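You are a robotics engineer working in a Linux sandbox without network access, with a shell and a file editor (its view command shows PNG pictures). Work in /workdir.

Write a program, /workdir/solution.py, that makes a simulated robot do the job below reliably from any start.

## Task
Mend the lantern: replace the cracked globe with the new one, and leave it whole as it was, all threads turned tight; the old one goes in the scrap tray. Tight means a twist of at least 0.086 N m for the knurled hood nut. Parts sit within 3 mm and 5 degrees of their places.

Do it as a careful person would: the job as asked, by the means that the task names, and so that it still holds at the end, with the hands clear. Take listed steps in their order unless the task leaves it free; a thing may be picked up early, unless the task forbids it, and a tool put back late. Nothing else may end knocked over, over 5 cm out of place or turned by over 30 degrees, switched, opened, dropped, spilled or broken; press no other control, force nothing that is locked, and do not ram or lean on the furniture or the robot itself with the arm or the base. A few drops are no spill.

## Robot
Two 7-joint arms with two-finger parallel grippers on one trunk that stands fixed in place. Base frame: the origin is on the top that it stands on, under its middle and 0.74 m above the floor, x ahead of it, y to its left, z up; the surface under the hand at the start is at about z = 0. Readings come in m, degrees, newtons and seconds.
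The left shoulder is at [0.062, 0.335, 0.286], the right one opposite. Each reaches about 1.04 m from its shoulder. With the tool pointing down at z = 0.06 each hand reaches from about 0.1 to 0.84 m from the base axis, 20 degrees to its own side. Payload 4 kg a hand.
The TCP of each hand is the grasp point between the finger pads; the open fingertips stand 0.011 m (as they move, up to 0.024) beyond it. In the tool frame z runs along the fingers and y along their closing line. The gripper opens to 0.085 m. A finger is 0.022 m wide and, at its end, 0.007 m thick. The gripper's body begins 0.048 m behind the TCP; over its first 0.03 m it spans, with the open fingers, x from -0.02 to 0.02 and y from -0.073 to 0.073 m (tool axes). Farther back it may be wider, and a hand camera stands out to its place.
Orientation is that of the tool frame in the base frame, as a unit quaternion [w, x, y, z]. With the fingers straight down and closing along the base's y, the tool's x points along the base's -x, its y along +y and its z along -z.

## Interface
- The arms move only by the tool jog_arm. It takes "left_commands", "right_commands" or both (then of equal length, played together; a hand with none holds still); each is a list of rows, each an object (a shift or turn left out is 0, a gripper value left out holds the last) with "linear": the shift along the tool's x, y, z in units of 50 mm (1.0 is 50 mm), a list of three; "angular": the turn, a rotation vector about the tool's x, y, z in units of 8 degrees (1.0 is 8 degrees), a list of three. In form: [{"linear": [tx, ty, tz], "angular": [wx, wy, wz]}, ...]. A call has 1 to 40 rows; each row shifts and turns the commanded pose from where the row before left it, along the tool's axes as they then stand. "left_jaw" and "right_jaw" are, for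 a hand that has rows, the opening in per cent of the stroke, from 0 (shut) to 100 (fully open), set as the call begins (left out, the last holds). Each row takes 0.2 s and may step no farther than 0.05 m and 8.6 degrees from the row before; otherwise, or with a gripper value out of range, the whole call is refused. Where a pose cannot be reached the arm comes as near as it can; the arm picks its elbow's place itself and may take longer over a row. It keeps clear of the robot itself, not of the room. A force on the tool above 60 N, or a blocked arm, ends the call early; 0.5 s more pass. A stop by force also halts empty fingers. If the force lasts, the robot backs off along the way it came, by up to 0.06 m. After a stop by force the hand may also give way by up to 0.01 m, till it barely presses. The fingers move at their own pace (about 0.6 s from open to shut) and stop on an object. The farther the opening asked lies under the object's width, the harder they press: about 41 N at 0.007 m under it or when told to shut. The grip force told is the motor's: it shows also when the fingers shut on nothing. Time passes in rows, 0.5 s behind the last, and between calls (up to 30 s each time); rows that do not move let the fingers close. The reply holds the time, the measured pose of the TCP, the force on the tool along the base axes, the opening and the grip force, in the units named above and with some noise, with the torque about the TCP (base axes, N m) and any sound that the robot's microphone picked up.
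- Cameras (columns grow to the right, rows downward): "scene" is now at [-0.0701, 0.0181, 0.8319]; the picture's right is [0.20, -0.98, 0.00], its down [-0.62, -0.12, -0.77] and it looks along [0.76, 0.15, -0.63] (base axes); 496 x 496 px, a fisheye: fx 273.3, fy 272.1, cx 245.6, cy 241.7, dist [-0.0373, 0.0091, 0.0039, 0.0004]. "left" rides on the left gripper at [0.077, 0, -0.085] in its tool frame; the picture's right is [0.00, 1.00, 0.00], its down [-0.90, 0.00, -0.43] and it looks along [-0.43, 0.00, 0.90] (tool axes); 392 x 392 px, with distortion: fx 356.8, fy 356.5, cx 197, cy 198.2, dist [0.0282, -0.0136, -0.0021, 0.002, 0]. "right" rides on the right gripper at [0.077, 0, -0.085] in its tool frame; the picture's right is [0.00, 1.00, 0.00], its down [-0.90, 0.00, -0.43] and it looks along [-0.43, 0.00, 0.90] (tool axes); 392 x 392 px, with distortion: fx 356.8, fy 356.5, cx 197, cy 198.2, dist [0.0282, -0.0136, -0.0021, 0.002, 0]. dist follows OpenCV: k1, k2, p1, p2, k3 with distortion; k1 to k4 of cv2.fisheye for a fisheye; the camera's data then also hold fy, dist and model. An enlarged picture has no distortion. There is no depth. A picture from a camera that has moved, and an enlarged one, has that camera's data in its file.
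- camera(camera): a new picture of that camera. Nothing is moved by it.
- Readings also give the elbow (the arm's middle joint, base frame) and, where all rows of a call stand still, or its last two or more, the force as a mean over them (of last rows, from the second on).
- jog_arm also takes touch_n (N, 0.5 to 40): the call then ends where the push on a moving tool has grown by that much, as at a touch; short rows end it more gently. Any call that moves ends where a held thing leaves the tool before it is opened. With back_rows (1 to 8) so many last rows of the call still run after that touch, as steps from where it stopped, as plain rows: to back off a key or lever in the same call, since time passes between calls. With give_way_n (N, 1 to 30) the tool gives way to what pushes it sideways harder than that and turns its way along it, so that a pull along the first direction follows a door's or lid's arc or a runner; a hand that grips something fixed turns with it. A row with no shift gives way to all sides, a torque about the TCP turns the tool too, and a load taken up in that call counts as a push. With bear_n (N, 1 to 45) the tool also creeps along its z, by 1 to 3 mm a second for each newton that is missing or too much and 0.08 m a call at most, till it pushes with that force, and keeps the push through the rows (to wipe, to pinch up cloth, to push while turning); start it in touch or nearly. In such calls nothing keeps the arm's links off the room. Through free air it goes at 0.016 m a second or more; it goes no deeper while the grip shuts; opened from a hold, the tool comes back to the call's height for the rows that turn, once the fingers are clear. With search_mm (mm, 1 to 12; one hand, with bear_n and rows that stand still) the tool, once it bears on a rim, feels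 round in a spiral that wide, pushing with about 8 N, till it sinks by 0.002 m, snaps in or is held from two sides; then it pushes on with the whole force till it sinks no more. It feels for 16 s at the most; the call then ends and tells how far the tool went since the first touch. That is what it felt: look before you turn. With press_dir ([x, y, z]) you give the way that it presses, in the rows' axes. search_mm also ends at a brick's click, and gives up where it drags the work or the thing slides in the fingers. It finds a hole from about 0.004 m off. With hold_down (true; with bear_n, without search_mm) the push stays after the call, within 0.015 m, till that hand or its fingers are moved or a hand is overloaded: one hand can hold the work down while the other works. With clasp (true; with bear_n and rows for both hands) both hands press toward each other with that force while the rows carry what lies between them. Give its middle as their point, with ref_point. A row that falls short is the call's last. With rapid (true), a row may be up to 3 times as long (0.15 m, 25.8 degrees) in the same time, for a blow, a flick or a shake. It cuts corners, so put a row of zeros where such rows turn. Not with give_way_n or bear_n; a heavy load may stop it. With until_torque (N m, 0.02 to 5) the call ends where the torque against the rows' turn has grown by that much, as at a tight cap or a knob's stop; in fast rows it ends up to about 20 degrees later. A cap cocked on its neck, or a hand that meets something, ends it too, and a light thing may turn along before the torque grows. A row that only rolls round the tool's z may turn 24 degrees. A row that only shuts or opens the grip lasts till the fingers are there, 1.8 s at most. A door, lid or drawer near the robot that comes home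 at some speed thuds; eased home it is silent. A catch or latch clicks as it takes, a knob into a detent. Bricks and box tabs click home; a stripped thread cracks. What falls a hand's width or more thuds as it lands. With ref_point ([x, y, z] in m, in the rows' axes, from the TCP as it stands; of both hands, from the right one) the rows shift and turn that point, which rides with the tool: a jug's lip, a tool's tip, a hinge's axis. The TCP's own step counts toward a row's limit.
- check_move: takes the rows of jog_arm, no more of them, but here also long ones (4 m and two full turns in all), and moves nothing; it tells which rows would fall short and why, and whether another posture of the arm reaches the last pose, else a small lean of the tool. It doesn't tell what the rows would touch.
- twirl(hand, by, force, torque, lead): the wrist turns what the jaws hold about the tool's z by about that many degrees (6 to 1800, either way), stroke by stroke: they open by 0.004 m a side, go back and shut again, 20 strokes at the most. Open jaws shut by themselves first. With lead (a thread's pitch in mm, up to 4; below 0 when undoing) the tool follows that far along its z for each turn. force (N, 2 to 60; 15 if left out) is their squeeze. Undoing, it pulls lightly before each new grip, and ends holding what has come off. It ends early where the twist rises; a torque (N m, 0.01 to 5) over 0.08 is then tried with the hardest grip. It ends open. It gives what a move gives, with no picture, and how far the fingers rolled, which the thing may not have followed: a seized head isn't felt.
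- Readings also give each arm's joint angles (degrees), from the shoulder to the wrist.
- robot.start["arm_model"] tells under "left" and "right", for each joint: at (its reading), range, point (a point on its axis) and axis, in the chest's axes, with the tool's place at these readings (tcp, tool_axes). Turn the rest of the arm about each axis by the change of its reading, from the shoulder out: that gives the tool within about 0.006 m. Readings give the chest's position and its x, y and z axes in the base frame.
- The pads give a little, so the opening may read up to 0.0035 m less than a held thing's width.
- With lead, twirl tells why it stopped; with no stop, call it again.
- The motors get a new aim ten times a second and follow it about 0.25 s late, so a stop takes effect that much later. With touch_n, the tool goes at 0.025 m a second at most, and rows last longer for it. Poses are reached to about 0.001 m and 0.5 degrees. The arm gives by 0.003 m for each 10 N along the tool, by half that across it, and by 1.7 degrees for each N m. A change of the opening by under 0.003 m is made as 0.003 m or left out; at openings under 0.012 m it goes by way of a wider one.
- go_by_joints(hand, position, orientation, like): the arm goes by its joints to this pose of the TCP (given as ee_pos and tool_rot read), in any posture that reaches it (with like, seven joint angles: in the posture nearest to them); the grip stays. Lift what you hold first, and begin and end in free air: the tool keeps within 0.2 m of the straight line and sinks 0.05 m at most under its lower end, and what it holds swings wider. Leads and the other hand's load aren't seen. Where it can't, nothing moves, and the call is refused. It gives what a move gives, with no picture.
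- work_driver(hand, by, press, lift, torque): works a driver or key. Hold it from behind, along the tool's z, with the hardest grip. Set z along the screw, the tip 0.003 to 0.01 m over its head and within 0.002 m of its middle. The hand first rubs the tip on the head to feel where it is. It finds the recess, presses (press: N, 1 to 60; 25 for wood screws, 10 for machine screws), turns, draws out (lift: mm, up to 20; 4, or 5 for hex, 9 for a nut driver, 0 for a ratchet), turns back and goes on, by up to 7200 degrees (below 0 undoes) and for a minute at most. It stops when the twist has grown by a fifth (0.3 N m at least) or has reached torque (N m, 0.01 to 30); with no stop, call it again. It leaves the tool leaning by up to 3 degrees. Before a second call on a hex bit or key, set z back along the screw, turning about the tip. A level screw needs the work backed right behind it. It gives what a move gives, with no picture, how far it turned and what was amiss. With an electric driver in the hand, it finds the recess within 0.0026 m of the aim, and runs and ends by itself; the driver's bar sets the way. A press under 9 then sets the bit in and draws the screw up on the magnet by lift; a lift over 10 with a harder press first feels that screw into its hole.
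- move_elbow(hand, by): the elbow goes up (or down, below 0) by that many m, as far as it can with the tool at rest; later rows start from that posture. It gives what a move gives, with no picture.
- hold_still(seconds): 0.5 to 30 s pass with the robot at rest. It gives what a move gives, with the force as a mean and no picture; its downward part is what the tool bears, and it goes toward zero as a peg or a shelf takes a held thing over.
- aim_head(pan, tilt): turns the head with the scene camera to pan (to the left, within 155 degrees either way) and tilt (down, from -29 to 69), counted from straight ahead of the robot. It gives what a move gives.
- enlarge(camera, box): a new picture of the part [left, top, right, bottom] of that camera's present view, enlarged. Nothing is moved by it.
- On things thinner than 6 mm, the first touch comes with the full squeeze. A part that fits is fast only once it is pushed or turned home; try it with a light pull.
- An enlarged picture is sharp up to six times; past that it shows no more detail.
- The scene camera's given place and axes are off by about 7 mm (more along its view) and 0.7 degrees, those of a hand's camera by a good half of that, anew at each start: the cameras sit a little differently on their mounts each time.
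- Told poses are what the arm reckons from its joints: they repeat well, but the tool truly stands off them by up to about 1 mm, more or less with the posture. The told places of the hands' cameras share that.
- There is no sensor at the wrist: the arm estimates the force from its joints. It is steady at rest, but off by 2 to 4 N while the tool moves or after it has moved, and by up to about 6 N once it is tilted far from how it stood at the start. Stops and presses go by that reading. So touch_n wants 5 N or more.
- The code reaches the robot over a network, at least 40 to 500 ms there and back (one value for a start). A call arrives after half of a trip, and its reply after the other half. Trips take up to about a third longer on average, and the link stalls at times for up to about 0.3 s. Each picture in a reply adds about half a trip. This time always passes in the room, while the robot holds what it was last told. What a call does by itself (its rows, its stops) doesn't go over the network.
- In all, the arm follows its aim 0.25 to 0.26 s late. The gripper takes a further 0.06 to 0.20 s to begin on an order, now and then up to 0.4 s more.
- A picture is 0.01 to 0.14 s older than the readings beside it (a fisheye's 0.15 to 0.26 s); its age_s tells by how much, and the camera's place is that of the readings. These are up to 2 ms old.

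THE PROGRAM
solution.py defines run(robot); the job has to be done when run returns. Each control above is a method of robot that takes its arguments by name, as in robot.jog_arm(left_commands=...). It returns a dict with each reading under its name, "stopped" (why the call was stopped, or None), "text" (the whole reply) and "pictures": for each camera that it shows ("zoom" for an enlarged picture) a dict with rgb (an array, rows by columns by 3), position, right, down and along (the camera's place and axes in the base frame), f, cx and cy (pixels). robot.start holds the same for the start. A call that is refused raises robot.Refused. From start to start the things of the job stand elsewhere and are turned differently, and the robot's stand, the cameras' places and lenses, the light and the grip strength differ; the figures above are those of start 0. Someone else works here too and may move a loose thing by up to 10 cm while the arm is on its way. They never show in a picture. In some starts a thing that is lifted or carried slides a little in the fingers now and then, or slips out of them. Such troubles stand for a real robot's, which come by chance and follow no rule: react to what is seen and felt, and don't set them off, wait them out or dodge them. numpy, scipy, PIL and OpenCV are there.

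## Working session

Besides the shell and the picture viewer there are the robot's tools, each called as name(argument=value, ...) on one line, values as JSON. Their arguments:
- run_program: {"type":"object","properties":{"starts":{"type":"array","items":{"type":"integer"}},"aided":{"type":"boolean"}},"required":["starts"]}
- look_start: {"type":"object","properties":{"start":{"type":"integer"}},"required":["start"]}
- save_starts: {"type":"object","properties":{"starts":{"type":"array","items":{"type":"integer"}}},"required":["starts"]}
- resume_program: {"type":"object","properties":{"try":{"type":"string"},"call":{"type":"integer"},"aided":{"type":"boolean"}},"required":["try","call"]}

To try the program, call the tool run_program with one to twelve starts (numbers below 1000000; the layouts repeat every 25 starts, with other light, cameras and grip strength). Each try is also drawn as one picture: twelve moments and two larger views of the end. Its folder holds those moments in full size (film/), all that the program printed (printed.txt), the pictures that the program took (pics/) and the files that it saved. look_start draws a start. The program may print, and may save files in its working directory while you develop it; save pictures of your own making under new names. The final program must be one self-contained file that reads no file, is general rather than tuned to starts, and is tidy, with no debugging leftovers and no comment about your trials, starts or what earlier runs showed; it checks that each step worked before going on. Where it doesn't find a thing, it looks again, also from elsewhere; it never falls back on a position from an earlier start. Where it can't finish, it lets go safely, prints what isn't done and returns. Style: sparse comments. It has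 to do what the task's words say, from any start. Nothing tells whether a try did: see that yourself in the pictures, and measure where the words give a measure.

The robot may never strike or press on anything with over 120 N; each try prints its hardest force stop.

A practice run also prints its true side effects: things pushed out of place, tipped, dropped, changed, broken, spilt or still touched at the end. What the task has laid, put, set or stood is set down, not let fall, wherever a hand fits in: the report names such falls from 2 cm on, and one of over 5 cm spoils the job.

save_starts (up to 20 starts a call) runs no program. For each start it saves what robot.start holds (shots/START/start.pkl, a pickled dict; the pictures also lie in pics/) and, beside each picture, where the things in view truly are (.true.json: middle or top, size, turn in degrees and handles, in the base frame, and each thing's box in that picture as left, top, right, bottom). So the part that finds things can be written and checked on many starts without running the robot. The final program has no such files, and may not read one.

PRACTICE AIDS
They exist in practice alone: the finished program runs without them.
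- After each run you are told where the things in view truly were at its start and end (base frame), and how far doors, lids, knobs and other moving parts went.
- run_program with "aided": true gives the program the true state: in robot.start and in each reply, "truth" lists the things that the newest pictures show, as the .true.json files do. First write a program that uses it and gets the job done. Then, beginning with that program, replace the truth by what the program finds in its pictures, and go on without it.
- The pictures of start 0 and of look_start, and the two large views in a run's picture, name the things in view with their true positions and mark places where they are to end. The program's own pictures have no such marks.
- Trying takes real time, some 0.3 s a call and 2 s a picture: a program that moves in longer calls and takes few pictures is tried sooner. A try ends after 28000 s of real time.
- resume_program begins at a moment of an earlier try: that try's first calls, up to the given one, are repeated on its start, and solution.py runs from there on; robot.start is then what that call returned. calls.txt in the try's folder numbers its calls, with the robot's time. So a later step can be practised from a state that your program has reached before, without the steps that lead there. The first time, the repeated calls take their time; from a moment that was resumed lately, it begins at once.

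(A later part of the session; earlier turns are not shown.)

View /workdir/pics/m.png

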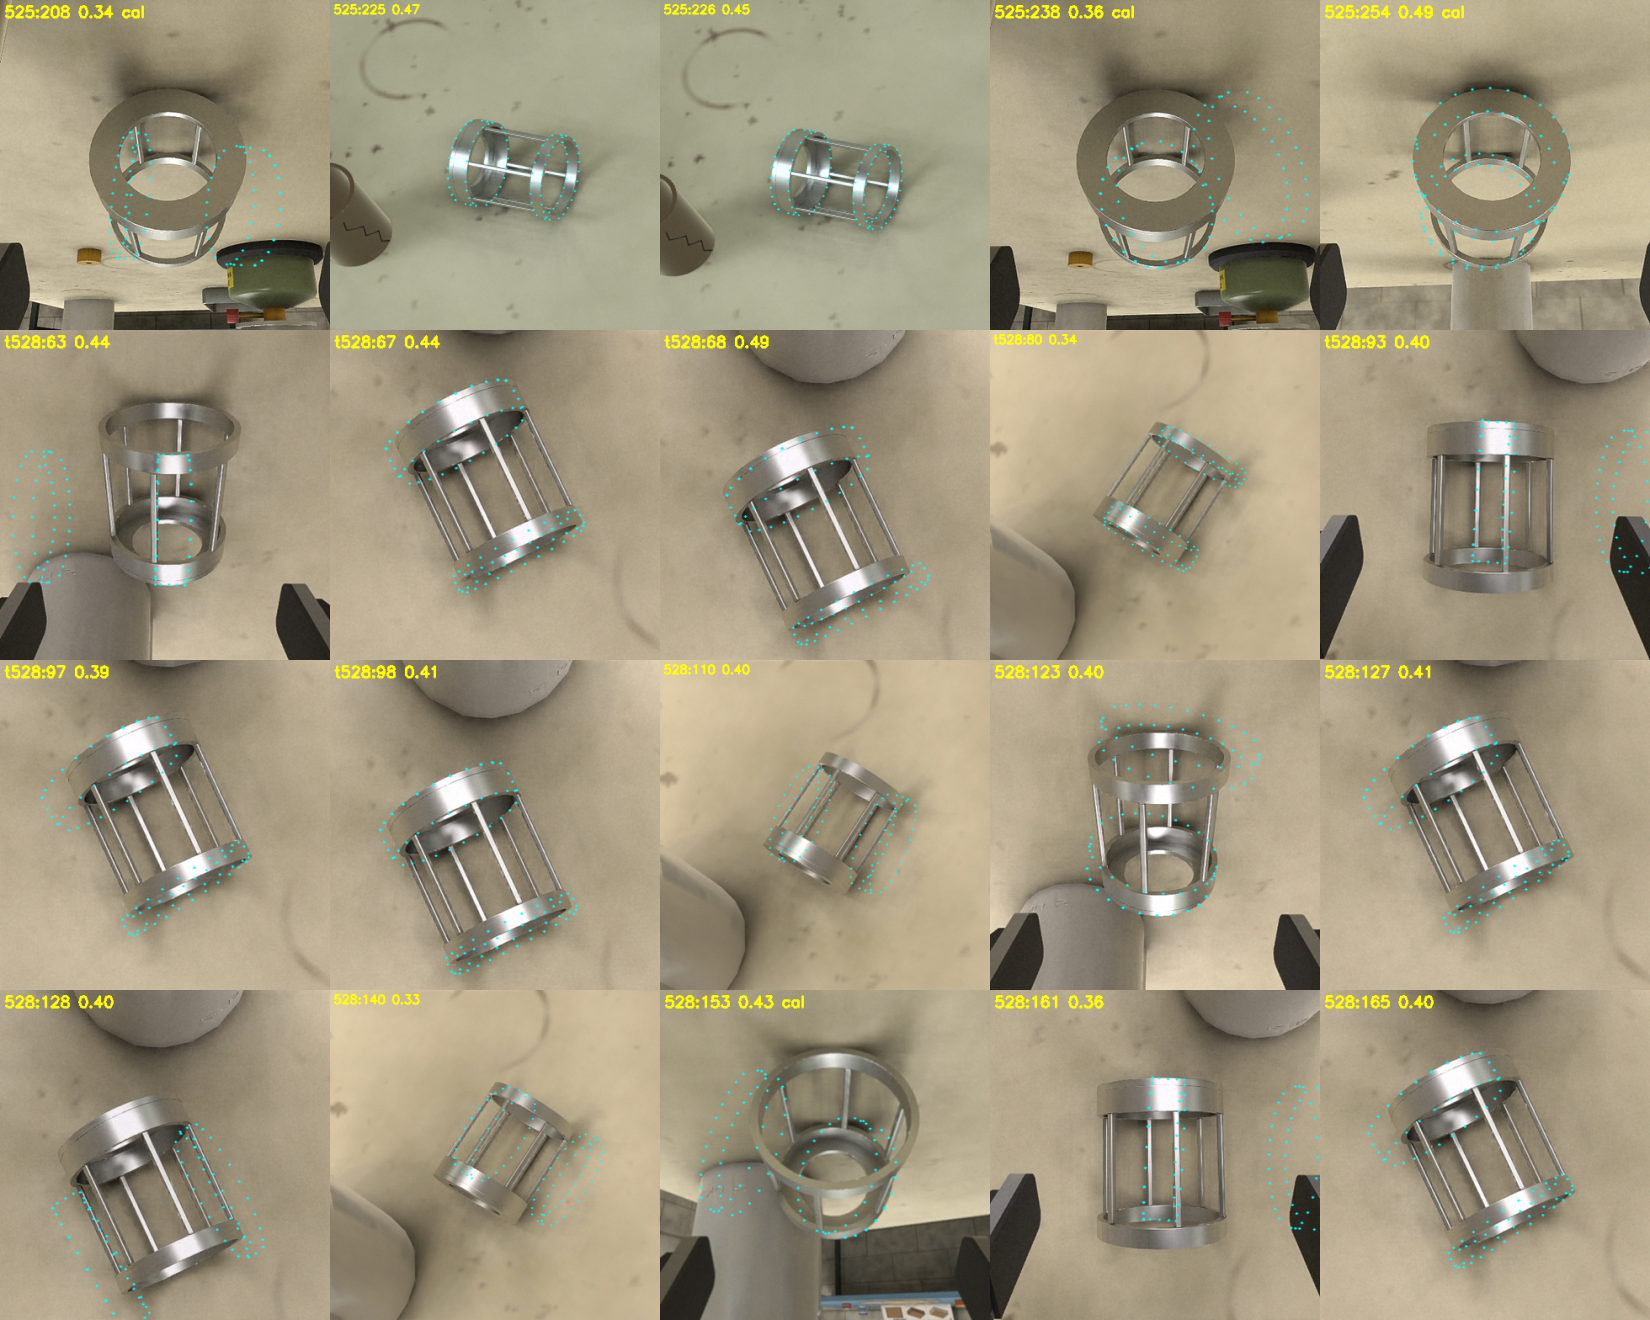

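```bash
cd /workdir && wc -l src/*.py && cat src/60_job.py
```

```text
   42 src/10_geometry.py
   80 src/20_pictures.py
  140 src/30_survey.py
  134 src/35_rings.py
   42 src/37_parts.py
  173 src/40_room.py
  138 src/50_arms.py
  700 src/60_job.py
 1449 total
# ---------------------------------------------------------------- the job

HOVER = 0.07
SURE = 0.5
TWIST = 0.25
UPRIGHT = (0, 6)
LEANS = UPRIGHT + (14, 22, 35, 50, 58, 65, -15, -30)
TIPPING_LEANS = (-40, -32, -25, -12, 0, 14, 30, 50, 58, 65)
TIPPING_DEPTH = 0.013


def least(options):
    return min(options, key=lambda option: option[0], default=[np.inf])


def outline(rings, place, spread):
    return np.concatenate([place + (r.radius + spread + 0.007) * unit(np.arange(0, 360, 30)) + r.height * UP for r in rings])


class Job(Arms):
    def __init__(self, robot):
        super().__init__(robot)
        self.burner = Part("lantern", BASE, 0.057, 0.085, 0, 0, 0, 0)
        self.nut = Part("nut", NUT, 0.0135, 0.0135, 0.168, 0.028, 0.025, 0.015, (0, -10))
        self.hood = Part("hood", HOOD, 0.0435, 0.027, 0.142, 0.04, 0.033, 0.02, UPRIGHT)
        self.guard = Part("guard", GUARD, 0.031, 0.068, 0.076, 0.068, 0.0605, 0.052, LEANS, FALLEN_GUARD, UPENDED_GUARD)
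        self.old = Part("cracked globe", SOOTY, 0.0255, 0.065, 0.076, 0.06, 0.0505, 0.045, LEANS, FALLEN_SOOTY)
        self.new = Part("new globe", GLASS, 0.0255, 0.065, 0.076, 0.06, 0.0505, 0.045, LEANS, FALLEN_GLASS)
        self.parts = [self.nut, self.hood, self.guard, self.old, self.new]
        self.burner.site, self.new.site = "table", "lost"
        self.room = self.overview = self.fitter = None
        self.grip_lean = self.grip_turn = 0
        self.head_error = np.zeros(3)
        self.trying, self.failed, self.tight = None, [], False

    # ---- finding things

    def look_down(self):
        self.overview = View(self.do("camera", camera="scene")["pictures"]["scene"])
        self.overview.eye = self.overview.eye + self.head_error
        return self.overview

    def zoom_down(self, points):
        view = View(self.do("enlarge", camera="scene", box=box_round(self.overview, points))["pictures"]["zoom"])
        view.eye = view.eye + self.head_error
        return view

    def survey(self):
        for hand in SIDE:
            self.posture(hand, PARKED)
        for pan, tilt in ((0, 62), (0, 52), (25, 62), (-25, 62)):
            self.do("aim_head", pan=pan, tilt=tilt)
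            view = self.look_down()
            _, table = find_table(view)
            scores, (leaflet, lantern, tray) = zip(*(find(view, table) for find in (find_leaflet, find_lantern, find_tray)))
            if min(scores) > 0.42:
                break
        else:
            raise Trouble("the lantern, its leaflet and the tray were not all seen")
        self.burner.place, self.new.place = lantern.middle, table.middle
        self.room = Room(table, leaflet, tray, self.burner, self.parts)
        self.search_from_head(self.new, SURE)
        self.room.note_clutter(view)

    def locate_tray(self):
        for _ in range(2):
            score, tray = find_tray(self.look_down(), self.room.table)
            if score > 0.55:
                break
            self.withdraw()
        if score < 0.42:
            raise Trouble("the tray is not to be seen")
        self.room.tray = tray

    def candidates(self, part, view, places):
        """For each attitude of the part, the likeliest of those places on the table."""
        skip = (part, "tray", "lantern") if part is self.burner else (part, "tray")
        places = places[view.inside(view.pixels(places + part.rings[0].height * UP), 4)]
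        places = places[self.room.table.within(places, TABLE_SIZE) > 0.015]
        places = places[self.room.distance(places + 0.005 * UP, skip) > part.radius - 0.025]
        likely = [[] for _ in part.attitudes()]
        for found, tops in zip(likely, part.attitudes()) if len(places) > 10 else ():
            some, width = (places, 0.0016) if len(tops) == 1 else (places[::3], 0.003)
            scores = np.max([ring_scores(view, part.edges(top), some, width) for top in tops], 0)
            for score, place in peaks(scores, some, 12):
                if len(found) < 2 and (tops[0] is UP or not self.room.hidden(place + 0.04 * UP, view.eye, 0.001, skip)):
                    found.append((score, place, tops[0]))
        return likely

    def sighting(self, part, place, top, look, free="xy"):
        """How well the part shows near that place in a closer look, where, and with its top which way."""
        view, tops = look(outline(part.edges(top), place, 0.018)), [top]
        if not top[2]:
            for half, step, width, turns in ((0.024, 0.004, 0.003, np.r_[0:360:8]), (0.006, 0.001, 0.0012, np.r_[-8:9, 172:189])):
                places, tops = place + grid(half, step), unit(heading(top) + turns)
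                scores = np.array([ring_scores(view, part.edges(way), places, width) for way in tops])
                place, top = places[scores.max(0).argmax()], tops[scores.max(1).argmax()]
            tops = [top, -top]
        fits = [(*find_rings(view, part.edges(top), place + grid(0.018, 0.0015), free=free), top) for top in tops]
        found, _, share, top = max(fits, key=lambda fit: fit[2])
        return share, at(found, place[2]), top

    def believe(self, part, sightings, sure):
        share, found, top = max(sightings, key=lambda sighting: sighting[0], default=(0, None, None))
        if share > sure:
            in_tray = self.room.tray.within(found, TRAY_SIZE) > 0.01
            part.site, part.place, part.top = "tray" if in_tray else "table", at(found, TRAY_FLOOR * in_tray), top
        return share > sure

    def search_from_head(self, part, sure):
        sections = []
        for u, v in itertools.product((-0.42, 0, 0.42), (-0.2, 0.2)):
            view = self.zoom_down(self.room.table.world(grid(0.24, 0.24) + [u, v, 0.03]))
            sections.append(self.candidates(part, view, self.room.table.world(grid(0.225, 0.003) + [u, v, 0])))
        likely = [c for found in zip(*sections) for c in sorted(sum(found, []), key=lambda c: -c[0])[:3]]
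        return self.believe(part, [self.sighting(part, place, top, self.zoom_down) for _, place, top in likely], sure)

    def search_from_hand(self, part, spot, sure):
        lenses = []
        for hand in [self.hand] if self.load else SIDE:
            for lean in [self.grip_lean] if self.load else (0, 25, 50):
                poses = drawn_back(make_poses(at(spot, 0.03), bearing(hand, spot) + np.arange(-90, 91, 45), lean), 0.24)
                strain = self.room.strain(hand, poses, self.load) + lean / 100 + (hand != self.hand)
                lenses.append((strain.min(), hand, poses[strain.argmin()]))
        strain, hand, pose = least(lenses)
        if strain >= BLOCKED:
            return False
        self.use(hand)
        self.travel(pose)
        likely = sum(self.candidates(part, self.look(), at(spot, 0) + grid(0.22, 0.0025)), [])
        return self.believe(part, [self.sighting(part, place, top, self.look, "xyz") for _, place, top in likely], sure)

    def search_on_lantern(self, part):
        self.use(self.fitter)
        self.travel(self.lookout())
        return self.inspect(part)

    def inspect(self, part):
        """Tells whether the part is on the lantern, and notes if it does not sit right there."""
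        self.locate(self.burner, 0.015)
        seat, part.top = at(self.burner.place, part.seat), UP
        view = self.look(outline(part.rings, seat + 0.005 * UP, 0.01))
        found, _, share = find_rings(view, part.rings, seat + grid(0.003, 0.0015), free="xyz")
        high = NUT_STARTS - part.seat if part is self.nut else 0
        if share > SURE and np.linalg.norm((found - seat)[:2]) < 0.0028 and -0.003 < (found - seat)[2] < high + 0.003:
            part.site, part.astray = "lantern", False
            return True
        places = np.concatenate([seat + grid(0.012, 0.0015) + z * UP for z in np.arange(0, 0.031, 0.003)])
        found, _, share = find_rings(view, part.rings, places, free="pose")
        part.site, part.place, part.astray = ("lantern", found, True) if share > 0.4 else ("lost", seat, False)
        return part.astray

    def search(self, part):
        """Looks where it was last, then from the head, then over the whole table from the hands."""
        last = at(part.place, 0)
        if part.place[2] > 0.05 and np.linalg.norm(last - self.burner.place) < 0.05 and self.search_on_lantern(part):
            return
        spots = sorted(table_places(self.room.table, 0.2, 0.12), key=lambda spot: np.linalg.norm(spot - last))
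        for sure in (0.67, SURE):
            if self.search_from_hand(part, last, sure):
                return
            if not self.load:
                self.use(None)
                if self.search_from_head(part, sure):
                    return
            if any(self.search_from_hand(part, spot, sure) for spot in spots):
                return
            part.may_have_fallen = True
        raise Trouble(f"the {part.name} is nowhere to be seen")

    def recover(self, part):
        if part.site == "lost":
            self.search(part)

    def freedom(self, free="xy"):
        return free if self.hand in self.mounts else "xyz"

    def see(self, rings, place, spread, free="xy"):
        """Where the hand's camera sees a thing near that place, or None."""
        view = self.look(outline(rings, place, spread))
        found, _, share = find_rings(view, rings, place + grid(spread, 0.0015), free=self.freedom(free))
        if share > SURE:
            return found if free == "xyz" else at(found, place[2])

    def locate(self, part, spread):
        place = self.room.place_of(part)
        if part.top[2]:
            found = self.see(part.edges(part.top), place, spread)
        else:
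            share, found, part.top = self.sighting(part, place, part.top, self.look, self.freedom())
            found = found if share > SURE else None
        if found is None:
            part.site, part.place = "lost", place
            raise Trouble(f"the {part.name} is not where it was")
        part.place = found
        if np.linalg.norm(found - place) > 0.03:
            raise Trouble(f"the {part.name} stands elsewhere")

    def see_held(self):
        """Where the held part's underside is, and by how much it leans toward the camera."""
        part, pose = self.load, self.pose()
        place, axes = pose[:3] - part.grasp(self.grip_lean) * UP, tool_axes(pose)
        if self.grip_lean < -10:  # its rim is then out of the picture
            return place, 0.0
        shifts = np.array(list(itertools.product(np.arange(-9, 10, 1.5), (-3, -1.5, 0, 1.5, 3), np.arange(-8, 27, 2)))) / 1000
        view, places = self.look(outline(part.rings, place, 0.006)), place + shifts @ axes.T
        found, _, share = find_rings(view, part.rings, places, free="xyz")
        tilts = Rotation.from_rotvec(np.outer(np.arange(-18, 19, 6), axes[:, 1]), degrees=True)
        fits = [find_rings(view, part.rings, places + part.height * (UP - tilt.apply(UP)), free="pose", tries=1, tilt=tilt)
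                for tilt in tilts]
        leaning, axis, share_leaning = max(fits, key=lambda fit: fit[2])
        slope = np.degrees(np.arcsin(axis @ unit(pose[3])))
        if abs(slope) > 3 and share_leaning > max(SURE, share + 0.05):
            return leaning, slope
        return (found if share > 0.35 else place), 0.0

    def calibrate_camera(self):
        """Learns how the camera sits on the hand from three sides of the lantern."""
        rings = BASE + raised(BRIM, self.hood.seat) + raised(NUT[:2], self.nut.seat)
        self.recover(self.burner)
        rough = self.burner.place
        self.choose_fitter()
        self.use(self.fitter)
        self.travel(self.lookout())
        self.locate(self.burner, 0.04)
        views, pose = [], self.lookout()
        low, high = self.stroke(self.hand, pose[:3])
        for turn in ((low + high) / 2, high, low):
            self.travel(make_poses(pose, turn, 0))
            views.append(self.look(outline(rings, self.burner.place, 0.004)))
        place, error, spread = calibrate(views, rings, self.burner.place)
        if spread > 0.0007:
            raise Trouble("the views of the lantern do not agree")
        self.correct_head(place - rough)
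        self.burner.place, self.mounts[self.hand] = place, error

    def correct_head(self, error):
        self.head_error = error
        for frame in (self.room.table, self.room.leaflet, self.room.tray):
            frame.middle = frame.middle + error
        self.new.place = self.new.place + error
        self.room.clutter = [(x + error[0], y + error[1], *size) for x, y, *size in self.room.clutter]

    # ---- planning

    def lookout(self):
        """A pose over the lantern, or as near to that as is easily reached."""
        radius, way, *_ = to_polar(self.hand, np.r_[self.burner.place, 0, 0])
        point = from_polar(self.hand, np.array([min(radius, 0.66), way, 0.24, 0, 0]))[:3]
        return make_poses(point, np.mean(self.stroke(self.hand, point)), 0)

    def stroke(self, hand, point=None):
        """The widest range of turns that the hand is free to take over the lantern."""
        point = at(self.burner.place, 0.2) if point is None else point
        turns = bearing(hand, point) + np.arange(-MAX_ROLL, MAX_ROLL + 1, 5)
        strain = self.room.strain(hand, make_poses(point, turns, 0), skip=(self.burner, "lantern"))
        free = strain < min(strain.min() + 0.5, BLOCKED)
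        runs = [[turn for turn, _ in run] for ok, run in itertools.groupby(zip(turns, free), lambda pair: pair[1]) if ok]
        widest = max(runs, key=len, default=turns[:1])
        return widest[0], widest[-1]

    def above(self, part, site, poses):
        """From where a grip is begun, and where the part is carried off from."""
        if site == "lantern":
            high = shifted(poses, 0)
            high[..., 2] = max(0.22, ROD_TOP + 0.012 + part.grasp(0))
            return high, high
        return drawn_back(poses, HOVER), shifted(poses, (0.05 if poses[..., 4].flat[0] else HOVER) * UP)

    def grip_cost(self, part, site, hand, poses):
        skip = {"lantern": (self.burner, "lantern"), "tray": ("tray",)}.get(site, ()) + (part,)
        cost = sum(self.room.strain(hand, p, skip=skip) for p in (poses, *self.above(part, site, poses))) / 3
        for failed in self.failed:
            off = poses - failed
            cost = cost + (np.linalg.norm(off[..., :3], axis=-1) < 0.02) * (np.abs(wrap(off[..., 3:])).sum(-1) < 25)
        return cost

    def grips(self, part, site, places, hand, lean, liked=None):
        """For each place, the cost of the best way to hold the part there, and that pose."""
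        way = bearing(hand, places)[:, None]
        if abs(lean) > 10 or lean == UPRIGHT[-1]:
            turns = way + (np.arange(-60, 61, 20) if lean < 0 else np.array([0, -20, 20] if 10 < lean < 40 else [0]))
< truncated lines 293-374 >
...ay, self.pose()[4] * bool(self.load)))

    def use(self, hand):
        if hand == self.hand:
            return
        if self.hand:
            self.withdraw()
            self.posture(self.hand, PARKED)
        self.hand = hand
        if hand:
            self.posture(hand, READY)

    def reach_for(self, part, start, pose):
        self.settle(start, 0.001)
        if self.feel(pose, 0.005) > 0.003:
            raise Trouble(f"the fingers met something over the {part.name}")

    def come_to(self, part, pose):
        """Brings the open fingers round the part and makes sure that it is still there."""
        site, lean = part.site, pose[4]
        self.travel(self.above(part, site, pose)[0], opening=part.opening)
        if site == "lantern":
            self.locate(self.burner, 0.015)
            place = self.room.place_of(part)
            found = self.see(part.rings, place, 0.006, "xyz" if part is self.nut else "xy")
            place = place if found is None else found
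        else:
            self.locate(part, 0.035)
            place = part.place
        pose = np.r_[place + part.grasp(lean) * UP, pose[3:]]
        self.reach_for(part, self.above(part, site, pose)[0], pose)
        found = self.see(part.rings, place, 0.005) if lean >= -10 else place
        if found is None and site != "lantern":
            raise Trouble(f"the {part.name} is not between the fingers")
        pose = shifted(pose, 0 if found is None else found - place)
        self.settle(pose, 0.0006)
        return pose

    def close_on(self, part):
        self.grip(part.shut)
        if not self.holds(part):
            self.grip(part.opening)
            part.site, part.place = "lost", self.room.place_of(part)
            raise Trouble(f"the fingers missed the {part.name}")

    def lift(self, part, lean, goal):
        """Takes up the gripped part, which stands upright when the hand has that lean."""
        self.load, self.grip_lean, self.grip_turn = part, lean, goal[3]
        part.site, part.astray, self.trying, self.failed = "hand", False, None, []
        self.move(goal, 0.012)
        self.check_load()

    def pick(self, part, hand, lean):
        self.use(hand)
        self.trying = self.taking(part, hand, lean)[1]
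        if part is self.nut and part.site == "lantern":
            self.unscrew()
        else:
            self.come_to(part, self.trying)
            self.close_on(part)
        self.lift(part, lean, self.above(part, part.site, np.r_[self.pose()[:4], lean])[1])

    def set_down(self, pose):
        if self.feel(pose, 0.004, 0.009) > 0.009:
            if self.room.tray.within(pose[:3], TRAY_SIZE) < 0:
                self.room.clutter.append((*pose[:2], 0.03, 0.03))
            raise Trouble(f"something is in the way of the {self.load.name}")

    def line_up(self, place):
        """The pose that would bring the held part upright to that place."""
        for _ in range(3):
            self.check_load()
            found, slope = self.see_held()
            pose = self.pose()
            if not slope:
                break
            self.move(pose + [0, 0, 0, 0, slope])
        return shifted(pose, place - found)

    def put(self, part, site, place):
        liked = self.grip_turn - part.turned
        pose = self.grips(part, site, place[None], self.hand, self.grip_lean, liked)[1][0]
        if part is self.nut and site == "lantern":
            pose[3] = self.stroke(self.hand)[1]
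        self.travel(self.above(part, site, pose)[1])
        if site == "lantern":
            place = self.seat(part)
        else:
            pose = self.line_up(place)
            self.move(np.r_[pose[:2], self.pose()[2], pose[3:]])
            self.set_down(pose)
        self.check_load()
        pose = self.pose()
        part.site, part.place, part.turned = site, place, wrap(part.turned + pose[3] - self.grip_turn)
        self.load = None
        if part is self.nut and site == "lantern":
            return
        self.grip(min(part.opening, part.width + 0.02))
        self.move(self.above(part, site, pose)[0], 0.015)
        if site != "lantern":
            self.locate(part, 0.008)
        elif not self.inspect(part) or part.astray:
            raise Trouble(f"the {part.name} does not sit right")

    def seat(self, part):
        """Lowers the held part over the rod to its seat."""
        high = self.pose()[2]
        for nudge in [0 * UP, 0 * UP, *circle(0.0012, 0, 4), *circle(0.0024, 0, 6)]:
            self.locate(self.burner, 0.015)
            place = at(self.burner.place, NUT_STARTS if part is self.nut else part.seat)
            pose = self.line_up(place + nudge)
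            self.settle(np.r_[pose[:2], min(high, pose[2] - place[2] + ROD_TOP + 0.006), pose[3:]])
            if self.feel(pose, 0.003, 0.004) < (0.0017 if part is self.nut else 0.0025):
                return place
            self.move(np.r_[self.pose()[:2], high, pose[3:]], 0.012)
        raise Trouble(f"the {part.name} does not go onto its seat")

    def back_off(self):
        """Clears the hand from whatever it was at, and takes stock of its load."""
        if not self.hand:
            return
        pose = self.pose()
        if self.trying is not None:
            self.failed, self.trying = self.failed + [self.trying], None
        if self.load and not self.holds(self.load):
            self.load.site, self.load.place, self.load.may_have_fallen = "lost", pose[:3], True
            self.load = None
        if not self.load:
            self.grip(min(0.085, max(self.reading("finger_gap") + 0.01, 0.06)))
        over_lantern = np.linalg.norm((pose[:3] - self.burner.place)[:2]) < 0.07 and abs(pose[4]) < 12
        rise = 0.255 - pose[2] if over_lantern else min(0.14 - pose[2], HOVER)
        if rise > 0.005:
            self.follow(self.steps(pose, shifted(pose, rise * UP) if self.load else drawn_back(pose, rise), 0.012))

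    def bring(self, part, goal):
        for _ in range(8):
            self.recover(self.burner)
            self.recover(part)
            if part.site == goal and not part.astray and (goal == "tray" or part.top[2] > 0):
                return
            if part.top[2] <= 0:
                self.tip(part)
                continue
            if goal == "tray":
                self.locate_tray()
            hand, lean, site, place = self.route(part, goal)
            if self.load is not part:
                self.pick(part, hand, lean)
            self.put(part, site, place)
        raise Trouble(f"the {part.name} does not get to the {goal}")

    # ---- parts that have fallen over

    def fallen_grips(self, part, lean):
        """The poses of that lean which take a fallen part, by the lean at which it would then stand upright."""
        if part.top[2] < 0:
            return {lean + 180: make_poses(part.place + (part.height - TIPPING_DEPTH) * UP, np.arange(0, 360, 10), lean)}
        tops = np.array([part.top] if part.upended else [part.top, -part.top])
        points = part.place + (part.height / 2 - TIPPING_DEPTH) * tops + (part.radius + 0.003) * UP
        return {lean + 90: make_poses(points, heading(tops), lean), lean - 90: make_poses(points, heading(-tops), lean)}

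    def tipping(self, part, hand, upright):
        """The cost and pose of the best way to set a fallen part down: as near upright as can be, with room to go on."""
        spots, against = self.goals(part, "table")
        options = []
        for lean in TIPPING_LEANS:
            slope = wrap(upright - lean)
            if slope % 90 == 0 and (slope > -180 or part.top[2] < 0):
                points = spots + (part.radius + 0.003 if slope % 180 else part.height - TIPPING_DEPTH) * UP
                now, then = (make_poses(points, bearing(hand, spots), x) for x in (lean, {0: 0, 90: -32}.get(slope, 58)))
                cost = self.grip_cost(part, "table", hand, now) + self.grip_cost(part, "table", hand, then).clip(0, 2) + against
                options.append((cost.min() + abs(slope) / 45, now[cost.argmin()]))
        return least(options)

    def pick_fallen(self, part):
        options = []
        for hand, lean in itertools.product(SIDE, TIPPING_LEANS):
            for upright, poses in self.fallen_grips(part, lean).items():
                cost = self.grip_cost(part, part.site, hand, poses) + 0.4 * (hand != self.hand)
                if cost.min() < BLOCKED / 3:
                    options.append((cost.min() + self.tipping(part, hand, upright)[0], hand, upright, poses[cost.argmin()]))
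        if least(options)[0] >= BLOCKED / 3:
            raise Trouble(f"no hand can stand the {part.name} up")
        _, hand, upright, pose = least(options)
        self.use(hand)
        self.trying = pose
        self.travel(drawn_back(pose, HOVER), opening=part.opening)
        self.locate(part, 0.035)
        off, pose = least((abs(wrap(p[3] - pose[3])), p) for p in self.fallen_grips(part, pose[4])[upright])
        if off > 30:
            raise Trouble(f"the {part.name} lies otherwise")
        self.reach_for(part, drawn_back(pose, HOVER), pose)
        self.close_on(part)
        self.lift(part, upright, shifted(pose, HOVER * UP))

    def tip(self, part):
        """Turns a fallen part a quarter toward upright or, failing that, moves it to where there is room for it."""
        if self.load is not part:
            self.pick_fallen(part)
        pose = self.tipping(part, self.hand, self.grip_lean)[1]
        self.travel(shifted(pose, HOVER * UP))
        self.set_down(pose)
        part.site, part.place, self.load = "lost", at(pose, 0), None
        self.grip(part.opening)
        self.move(drawn_back(self.pose(), HOVER), 0.015)

    # ---- the nut

    def centre_on_nut(self, place, turn, within):
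        place = at(place, np.clip(place[2], self.nut.seat, NUT_STARTS))
        self.settle(make_poses(place + self.nut.grasp(0) * UP, turn, 0), within)
        return place

    def regrip_nut(self, turn):
        """Turns the open fingers back and centres them on the nut; gives its height over its seat."""
        self.roll_to(turn)
        place = self.centre_on_nut(self.pose()[:3] - self.nut.grasp(0) * UP, turn, 0.003)
        found = self.see(NUT, place, 0.005, "xyz")
        if found is None:
            self.nut.site, self.nut.place = "lost", place
            raise Trouble("the nut is not between the fingers")
        self.centre_on_nut(found, turn, 0.0008)
        return found[2] - self.nut.seat

    def come_to_nut(self, turn):
        pose = self.come_to(self.nut, make_poses(self.room.place_of(self.nut) + self.nut.grasp(0) * UP, turn, 0))
        return pose[2] - self.nut.grasp(0) - self.nut.seat

    def wrench(self, step, count, **options):
        """Turns the nut while bearing down on it, so that the lantern does not turn along."""
        return self.jog([{}] * 3 + [{"angular": [0.0, 0.0, step / 8]}] * count, bear_n=10, **options)

    def unscrew(self):
        low, high = self.stroke(self.hand)
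        height = self.come_to_nut(low)
        if height < 0.002:
            self.grip(self.nut.shut)
            self.wrench(-4, 11)
            self.grip(self.nut.width + 0.014)
            height = self.regrip_nut(low)
        near_end = height > NUT_STARTS - self.nut.seat - 0.0025
        if near_end:
            self.regrip_nut(low + 60)
        for _ in range(int(4000 / (high - low))):
            if near_end:  # a nut at rest at the very end of its thread locks: it needs a run-up
                self.grip(self.nut.shut)
                self.roll_to(low)
            self.do("twirl", hand=self.hand, by=low - high + 10, force=20, lead=-PITCH)
            if self.holds(self.nut):
                return
            near_end = height > NUT_STARTS - self.nut.seat - 0.0025
            height = self.regrip_nut(low + 60 * near_end)
        raise Trouble("the nut does not come off")

    def tighten(self):
        """Turns on a little; the nut is tight if the twist stops it and twice more lets it go no farther."""
        self.grip(self.nut.shut)
        turns = [self.pose()[3]]
        while len(turns) < 8 and self.wrench(2, 16, until_torque=TWIST) and self.holds(self.nut):
            turns.append(self.pose()[3])
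            if len(turns) > 3 and wrap(turns[-3] - turns[-1]) < 9:
                return True
        self.grip(self.nut.width + 0.014)
        return False

    def fasten(self):
        self.bring(self.nut, "lantern")
        low, high = self.stroke(self.hand)
        if not self.holds(self.nut):
            self.come_to_nut(high)
        for _ in range(int(4000 / (high - low)) + 4):
            self.do("twirl", hand=self.hand, by=high - low - 10, force=20, lead=PITCH, torque=0.06)
            if self.regrip_nut(high) < 0.002:
                self.tight = self.tighten()
                if self.tight:
                    return self.back_off()
                self.regrip_nut(high)
        self.nut.place, self.nut.astray = self.room.place_of(self.nut), True
        raise Trouble("the nut does not go tight")

    # ---- the whole

    def insist(self, step, *arguments):
        for left in range(6, -1, -1):
            try:
                return step(*arguments)
            except Trouble as trouble:
                self.back_off()
                if not left:
                    raise
                print("trying again:", trouble)

    def check_scrap(self):
        self.use(None)
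        self.locate_tray()
        if self.old.site == "tray":
            sighting = self.sighting(self.old, self.old.place, self.old.top, self.zoom_down)
            if not self.believe(self.old, [sighting], SURE):
                self.old.site = "lost"
        self.bring(self.old, "tray")
        self.use(None)

    def mend(self):
        self.survey()
        self.insist(self.calibrate_camera)
        self.insist(self.recover, self.new)
        for part in (self.nut, self.hood, self.guard):
            self.insist(self.bring, part, "table")
        self.insist(self.bring, self.old, "tray")
        for part in (self.new, self.guard, self.hood):
            self.insist(self.bring, part, "lantern")
        self.insist(self.fasten)
        self.insist(self.check_scrap)

    def give_up(self):
        """Sets down what is held, takes the hand away and tells what is not done."""
        try:
            if self.load:
                self.bring(self.load, "table")
            self.use(None)
        except Trouble as trouble:
            print("could not clear the hand away:", trouble)
        for part in self.parts:
            goal = "tray" if part is self.old else "lantern"
            if part.site != goal or part.astray:
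                print(f"not done: the {part.name} is not in its place at the {goal}")
        if not self.tight:
            print("not done: the nut has not been turned tight")


def run(robot):
    job = Job(robot)
    try:
        job.mend()
    except Trouble as trouble:
        print("giving up:", trouble)
        job.give_up()
```

```bash
cd /workdir && cat src/10_geometry.py src/20_pictures.py src/37_parts.py src/35_rings.py
```

```text
"""Mends the lantern: takes it apart, scraps the cracked globe and builds it up again round the new one."""
import itertools

import cv2
import numpy as np
from scipy.optimize import least_squares
from scipy.spatial.transform import Rotation

UP = np.array([0.0, 0.0, 1.0])
SIDE = {"left": 1, "right": -1}


class Trouble(Exception):
    """A step that cannot be finished."""


def unit(degrees):
    a = np.radians(degrees)
    return np.stack([np.cos(a), np.sin(a), np.zeros_like(a)], -1)


def heading(vectors):
    return np.degrees(np.arctan2(vectors[..., 1], vectors[..., 0]))


def at(xy, z):
    return np.array([xy[0], xy[1], z], float)


def wrap(degrees):
    return (degrees + 180) % 360 - 180


def grid(half, step):
    s = np.arange(-half, half + step / 2, step)
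    return np.array([(x, y, 0.0) for x in s for y in s])


def circle(radius, z, n=8):
    return radius * unit(np.arange(n) * 360 / n) + z * UP


# ---------------------------------------------------------------- pictures

class View:
    """A picture with its camera."""

    def __init__(self, pic, error=np.zeros(6)):
        self.pic = pic
        self.remount(error)
        self.focal = np.array([pic["f"], pic.get("fy", pic["f"])])
        self.centre = np.array([pic["cx"], pic["cy"]])
        self.log = np.log(cv2.GaussianBlur(np.asarray(pic["rgb"], np.float32), (0, 0), 0.7) + 12)
        self.size = self.log.shape[1::-1]

    def remount(self, error):
        """Corrects the told camera by a shift (mm) and a turn (degrees) in its own axes."""
        axes = np.array([self.pic[name] for name in ("right", "down", "along")], float)
        self.eye = self.pic["position"] + 0.001 * error[:3] @ axes
        self.axes = Rotation.from_rotvec(error[3:], degrees=True).as_matrix() @ axes
        return self

    def pixels(self, points):
        c = (points - self.eye) @ self.axes.T
        k = self.pic.get("dist")
        if self.pic.get("model") == "fisheye":
            r = np.hypot(c[..., 0], c[..., 1]) + 1e-9
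            t = np.arctan2(r, c[..., 2])
            uv = c[..., :2] * (t * np.polyval([*k[3::-1], 1], t * t) / r)[..., None]
        else:
            uv = c[..., :2] / np.maximum(c[..., 2:], 1e-4)
            if k is not None:
                u, v = uv[..., 0], uv[..., 1]
                r2 = np.minimum(u * u + v * v, 1.0)
                gain = 1 + r2 * (k[0] + r2 * (k[1] + r2 * k[4])) + 2 * (k[2] * v + k[3] * u).clip(-0.1, 0.1)
                uv = np.stack([u * gain + k[3] * r2, v * gain + k[2] * r2], -1)
        return uv * self.focal + self.centre

    def inside(self, uv, border=1):
        return np.all((uv >= border) & (uv <= np.array(self.size) - 1 - border), -1)

    def read(self, image, uv):
        uv = np.clip(uv, -9, 9999).astype(np.float32)
        flat = uv.reshape(-1, 2)
        rows = np.resize(flat, (len(flat) // 4096 + 1, 4096, 2))
        values = cv2.remap(image, rows, None, cv2.INTER_LINEAR, borderMode=cv2.BORDER_REPLICATE)
        return values.reshape(-1, *image.shape[2:])[:len(flat)].reshape(uv.shape[:-1] + image.shape[2:])

    def sample(self, image, points):
        return self.read(image, self.pixels(points))


def blueness(log):
    return log[..., 2] - (log[..., 0] + log[..., 1]) / 2


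def redness(log):
    return log[..., 0] - log[..., 1]


def brassiness(log):
    """Yellow, or white where it glints."""
    return np.maximum(log[..., 1] - log[..., 2], -darkness(log) / 2)


def darkness(log):
    return -log.mean(-1)


def sootiness(log):
    """Brown, or white where it glints."""
    return np.maximum(-blueness(log), -darkness(log) / 3)


def contrast(log):
    return np.linalg.norm(log, axis=-1)


def ramp(x, low, high):
    return np.clip((x - low) / (high - low), 0, 1).astype(np.float32)


def raised(rings, by):
    return [Ring(r.radius, r.height + by, r.channel, r.step, r.angles[[0, -1]], len(r.angles)) for r in rings]


BASE = [Ring(0.0562, 0.005, darkness, 0.4, (-80, 80))]
BRIM = [Ring(0.042, 0.003, redness, 0.25, (-80, 80), 20), Ring(0.042, 0.0042, redness, 0.25, FAR, 20)]
HOOD = BRIM + [Ring(0.0038, 0.0264, darkness, 0.25, count=14)]
NUT = [Ring(0.0125, 0.0135, brassiness, 0.12, FAR, 20), Ring(0.0032, 0.0136, darkness, 0.2, count=16),
       Ring(0.012, 0.0, brassiness, 0.12, (-60, 60), 10)]
GUARD = [Ring(0.0305, 0.0682, contrast, 0.12), Ring(0.0192, 0.0682, contrast, 0.12, count=30)]
GLASS = [Ring(0.0247, 0.0637, blueness, 0.025), Ring(0.0216, 0.0635, blueness, -0.015)]
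SOOTY = [Ring(0.0243, 0.0641, sootiness, 0.1), Ring(0.0219, 0.0641, sootiness, -0.08)]
UPENDED_GUARD = [Ring(0.0305, 0.068, contrast, 0.12), Ring(0.0275, 0.068, contrast, 0.12), Ring(0.0192, 0.002, contrast, 0.12)]
FALLEN_GUARD = (0.0306, [(0, 0.0075), (0.0555, 0.0685)], contrast, 0.1)
FALLEN_GLASS = (0.0238, [(0, 0.0656)], blueness, 0.025)
FALLEN_SOOTY = (0.0238, [(0, 0.0652)], darkness, 0.12)
ROD_TOP, NUT_STARTS, PITCH = 0.177, 0.1745, 1.0


class Part:
    """A round part: its size, its height in the lantern, and how high and how wide the fingers take it."""

    def __init__(self, name, rings, radius, height, seat, grasp, width, shut, leans=(0,), tube=None, upended=None):
        self.name, self.radius, self.height, self.seat = name, radius, height, seat
        self.rings, self.tube, self.upended = rings, tube, upended
        self.upright_grasp, self.width, self.shut, self.leans = grasp, width, shut, leans
        self.opening = min(0.085, width + 0.035)
        self.site, self.place, self.top, self.turned = "lantern", None, UP, 0.0
        self.astray = self.may_have_fallen = False

    def edges(self, top):
        return self.rings if top[2] > 0 else self.upended if top[2] < 0 else [Tube(top, *self.tube)]

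    def attitudes(self):
        """The ways its top may point: standing, lying, upended."""
        groups = [(self.rings, [UP]), (self.tube, unit(np.arange(0, 360, 15))), (self.upended, [-UP])]
        return [tops for edges, tops in groups[:3 if self.may_have_fallen else 1] if edges]

    def grasp(self, lean):
        return self.upright_grasp if abs(lean) < 12 else self.height - 0.018


# ---------------------------------------------------------------- round things, by their edges

FAR, ALL = (95, 265), (0, 352)
LEVEL = Rotation.identity()


class Ring:
    """A level circular edge; across it, going inward, the channel changes by at least step."""

    def __init__(self, radius, height, channel, step, arc=ALL, count=40):
        self.radius, self.height, self.channel, self.step = radius, height, channel, step
        self.angles = np.linspace(*arc, count)

    def edge(self, view, places):
        """Its points, measured from the thing's place, with the directions out across and along it."""
        spokes = unit(heading(view.eye - places)[..., None] + self.angles)
        return self.radius * spokes + self.height * UP, spokes, np.cross(UP, spokes)


class Tube:
    """The outline of a tube on its side; its solid bands are measured from its foot."""

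    def __init__(self, top, radius, bands, channel, step):
        self.top, self.height, self.channel, self.step = top, radius, channel, step
        self.bands = np.array(bands) - np.max(bands) / 2
        self.radius = np.hypot(radius, self.bands.max())

    def edge(self, view, places):
        sight = (view.eye - places - self.height * UP)[..., None, :]
        side = np.cross(self.top, sight)
        side /= np.linalg.norm(side, axis=-1, keepdims=True)
        cos, sin, _ = unit(np.linspace(-70, 70, 11)).T[..., None]
        rows = []
        for low, high in self.bands:
            for end, out in ((low, -1), (high, 1)):
                back = np.sign(out * (sight @ self.top - end))[..., None] * np.cross(self.top, side)
                rows.append((end * self.top, sin * side + cos * back, out * self.top, cos * side - sin * back))
            along = np.arange(low + 0.003, high - 0.002, 0.004)[:, None] * self.top
            rows += [(along, out, out, self.top) for out in (side, -side)]
        axial, radial, *ways = (np.concatenate(c, -2) for c in zip(*(np.broadcast_arrays(*row) for row in rows)))
        return axial + self.height * (radial + UP), *ways


def edge_strength(view, ring, inner, outer):
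    return ring.channel((view.read(view.log, inner) - view.read(view.log, outer)) / ring.step)


def ring_scores(view, rings, places, width, tilt=LEVEL):
    """How well the rings show if their thing stands at each of the places."""
    scores = []
    for chunk in np.array_split(places, len(places) // 4000 + 1):
        found = []
        for ring in rings:
            own, out, _ = ring.edge(view, chunk)
            inner, outer = (view.pixels(chunk[:, None] + (own + d * out) @ tilt.as_matrix().T) for d in (-width, width))
            found.append(np.tanh(edge_strength(view, ring, inner, outer) / 2) * view.inside(outer))
        scores.append(np.hstack(found).mean(1))
    return np.concatenate(scores)


def trace(view, rings, place, tilt, reach):
    """The edges nearest the rings: their points on the thing, the pixels found, the normals and weights."""
    rows = []
    for ring in rings:
        own, *ways = ring.edge(view, place)
        uv, out, along = (view.pixels(place + tilt.apply(own + 1e-4 * way)) for way in (0, *ways))
        normal = (along - uv)[:, ::-1] * [1, -1]
        normal *= (np.sign((normal * (out - uv)).sum(1)) / np.linalg.norm(normal, axis=1))[:, None]
        scale = np.linalg.norm(along - uv, axis=1).mean() / 1e-4
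        span = max(2.0, reach * scale)
        offsets = np.arange(-span, span + 0.01, 0.25)
        line = uv[:, None] + offsets[:, None] * normal[:, None]
        blur = np.clip(0.0005 * scale, 1.0, 2.0) * normal[:, None]
        strength = edge_strength(view, ring, line - blur, line + blur)
        peak = (strength * (1 - 0.3 * (offsets / span) ** 2)).argmax(1)
        best = strength[np.arange(len(uv)), peak]
        weight = ramp(best, 0.25, 1) * (peak > 0) * (peak < len(offsets) - 1) * view.inside(uv, 3)
        rows.append((own, line[np.arange(len(uv)), peak], normal / scale, weight))
    return [np.concatenate(column) for column in zip(*rows)]


def edge_gaps(view, edges, place, tilt):
    own, found, normal, _ = edges
    return ((view.pixels(place + tilt.apply(own)) - found) * normal).sum(1)


def fit_rings(view, rings, place, free="xy", tilt=LEVEL):
    """Refines a thing's place; gives it with the thing's axis and the share of its edges that are seen."""
    count = {"xy": 2, "xyz": 3, "pose": 5}[free]
    guess = np.r_[0.0, 0.0, 0.0, tilt.as_rotvec(degrees=True)][:count]

    def pose(x):
        x = np.r_[x, np.zeros(5 - count)]
        return place + 0.001 * x[:3], Rotation.from_rotvec([x[3], x[4], 0], degrees=True)

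    for reach in (0.002, 0.0012, 0.0008):
        edges = trace(view, rings, *pose(guess), reach)
        guess = least_squares(lambda x: np.r_[edges[3] * edge_gaps(view, edges, *pose(x)) * 1000, 0.02 * x],
                              guess, loss="cauchy", f_scale=0.25, max_nfev=20).x
    found, tilt = pose(guess)
    close = max(0.0005, 0.7 * np.linalg.norm(found - view.eye) / view.focal[0])
    return found, tilt.apply(UP), np.mean(edges[3] * (np.abs(edge_gaps(view, edges, found, tilt)) < close))


def peaks(scores, places, count, apart=0.02):
    for _ in range(count):
        place = places[scores.argmax()]
        yield scores.max(), place
        scores = np.where(np.linalg.norm(places - place, axis=1) < apart, -1, scores)


def find_rings(view, rings, places, width=0.0012, free="xy", tries=3, tilt=LEVEL):
    """The best of the fits that begin at the likeliest places."""
    starts = peaks(ring_scores(view, rings, places, width, tilt), places, tries, 0.006)
    return max((fit_rings(view, rings, place, free, tilt) for _, place in starts), key=lambda fit: fit[2])


def calibrate(views, rings, place):
    """The thing's place and the camera's error on its mount, from views all round the thing."""
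    places = [find_rings(view, rings, place + grid(0.012, 0.002), 0.002, tries=1)[0] for view in views]
    guess = np.r_[np.mean(places, 0)[:2] * 1000, np.zeros(6)]
    for reach in (0.0025, 0.0012, 0.0008):
        edges = [trace(view, rings, p, LEVEL, reach) for view, p in zip(views, places)]

        def misfit(x):
            gaps = [e[3] * edge_gaps(view.remount(x[2:]), e, at(x / 1000, 0), LEVEL) for view, e in zip(views, edges)]
            return np.r_[np.concatenate(gaps) * 1000, x[2:] * np.repeat([0.1, 1.0], 3)]

        guess = least_squares(misfit, guess, loss="soft_l1", f_scale=0.2).x
        spread = np.percentile(np.abs(misfit(guess)), 80) / 1000
        places = [at(guess / 1000, 0)] * len(views)
    return places[0], guess[2:], spread
```

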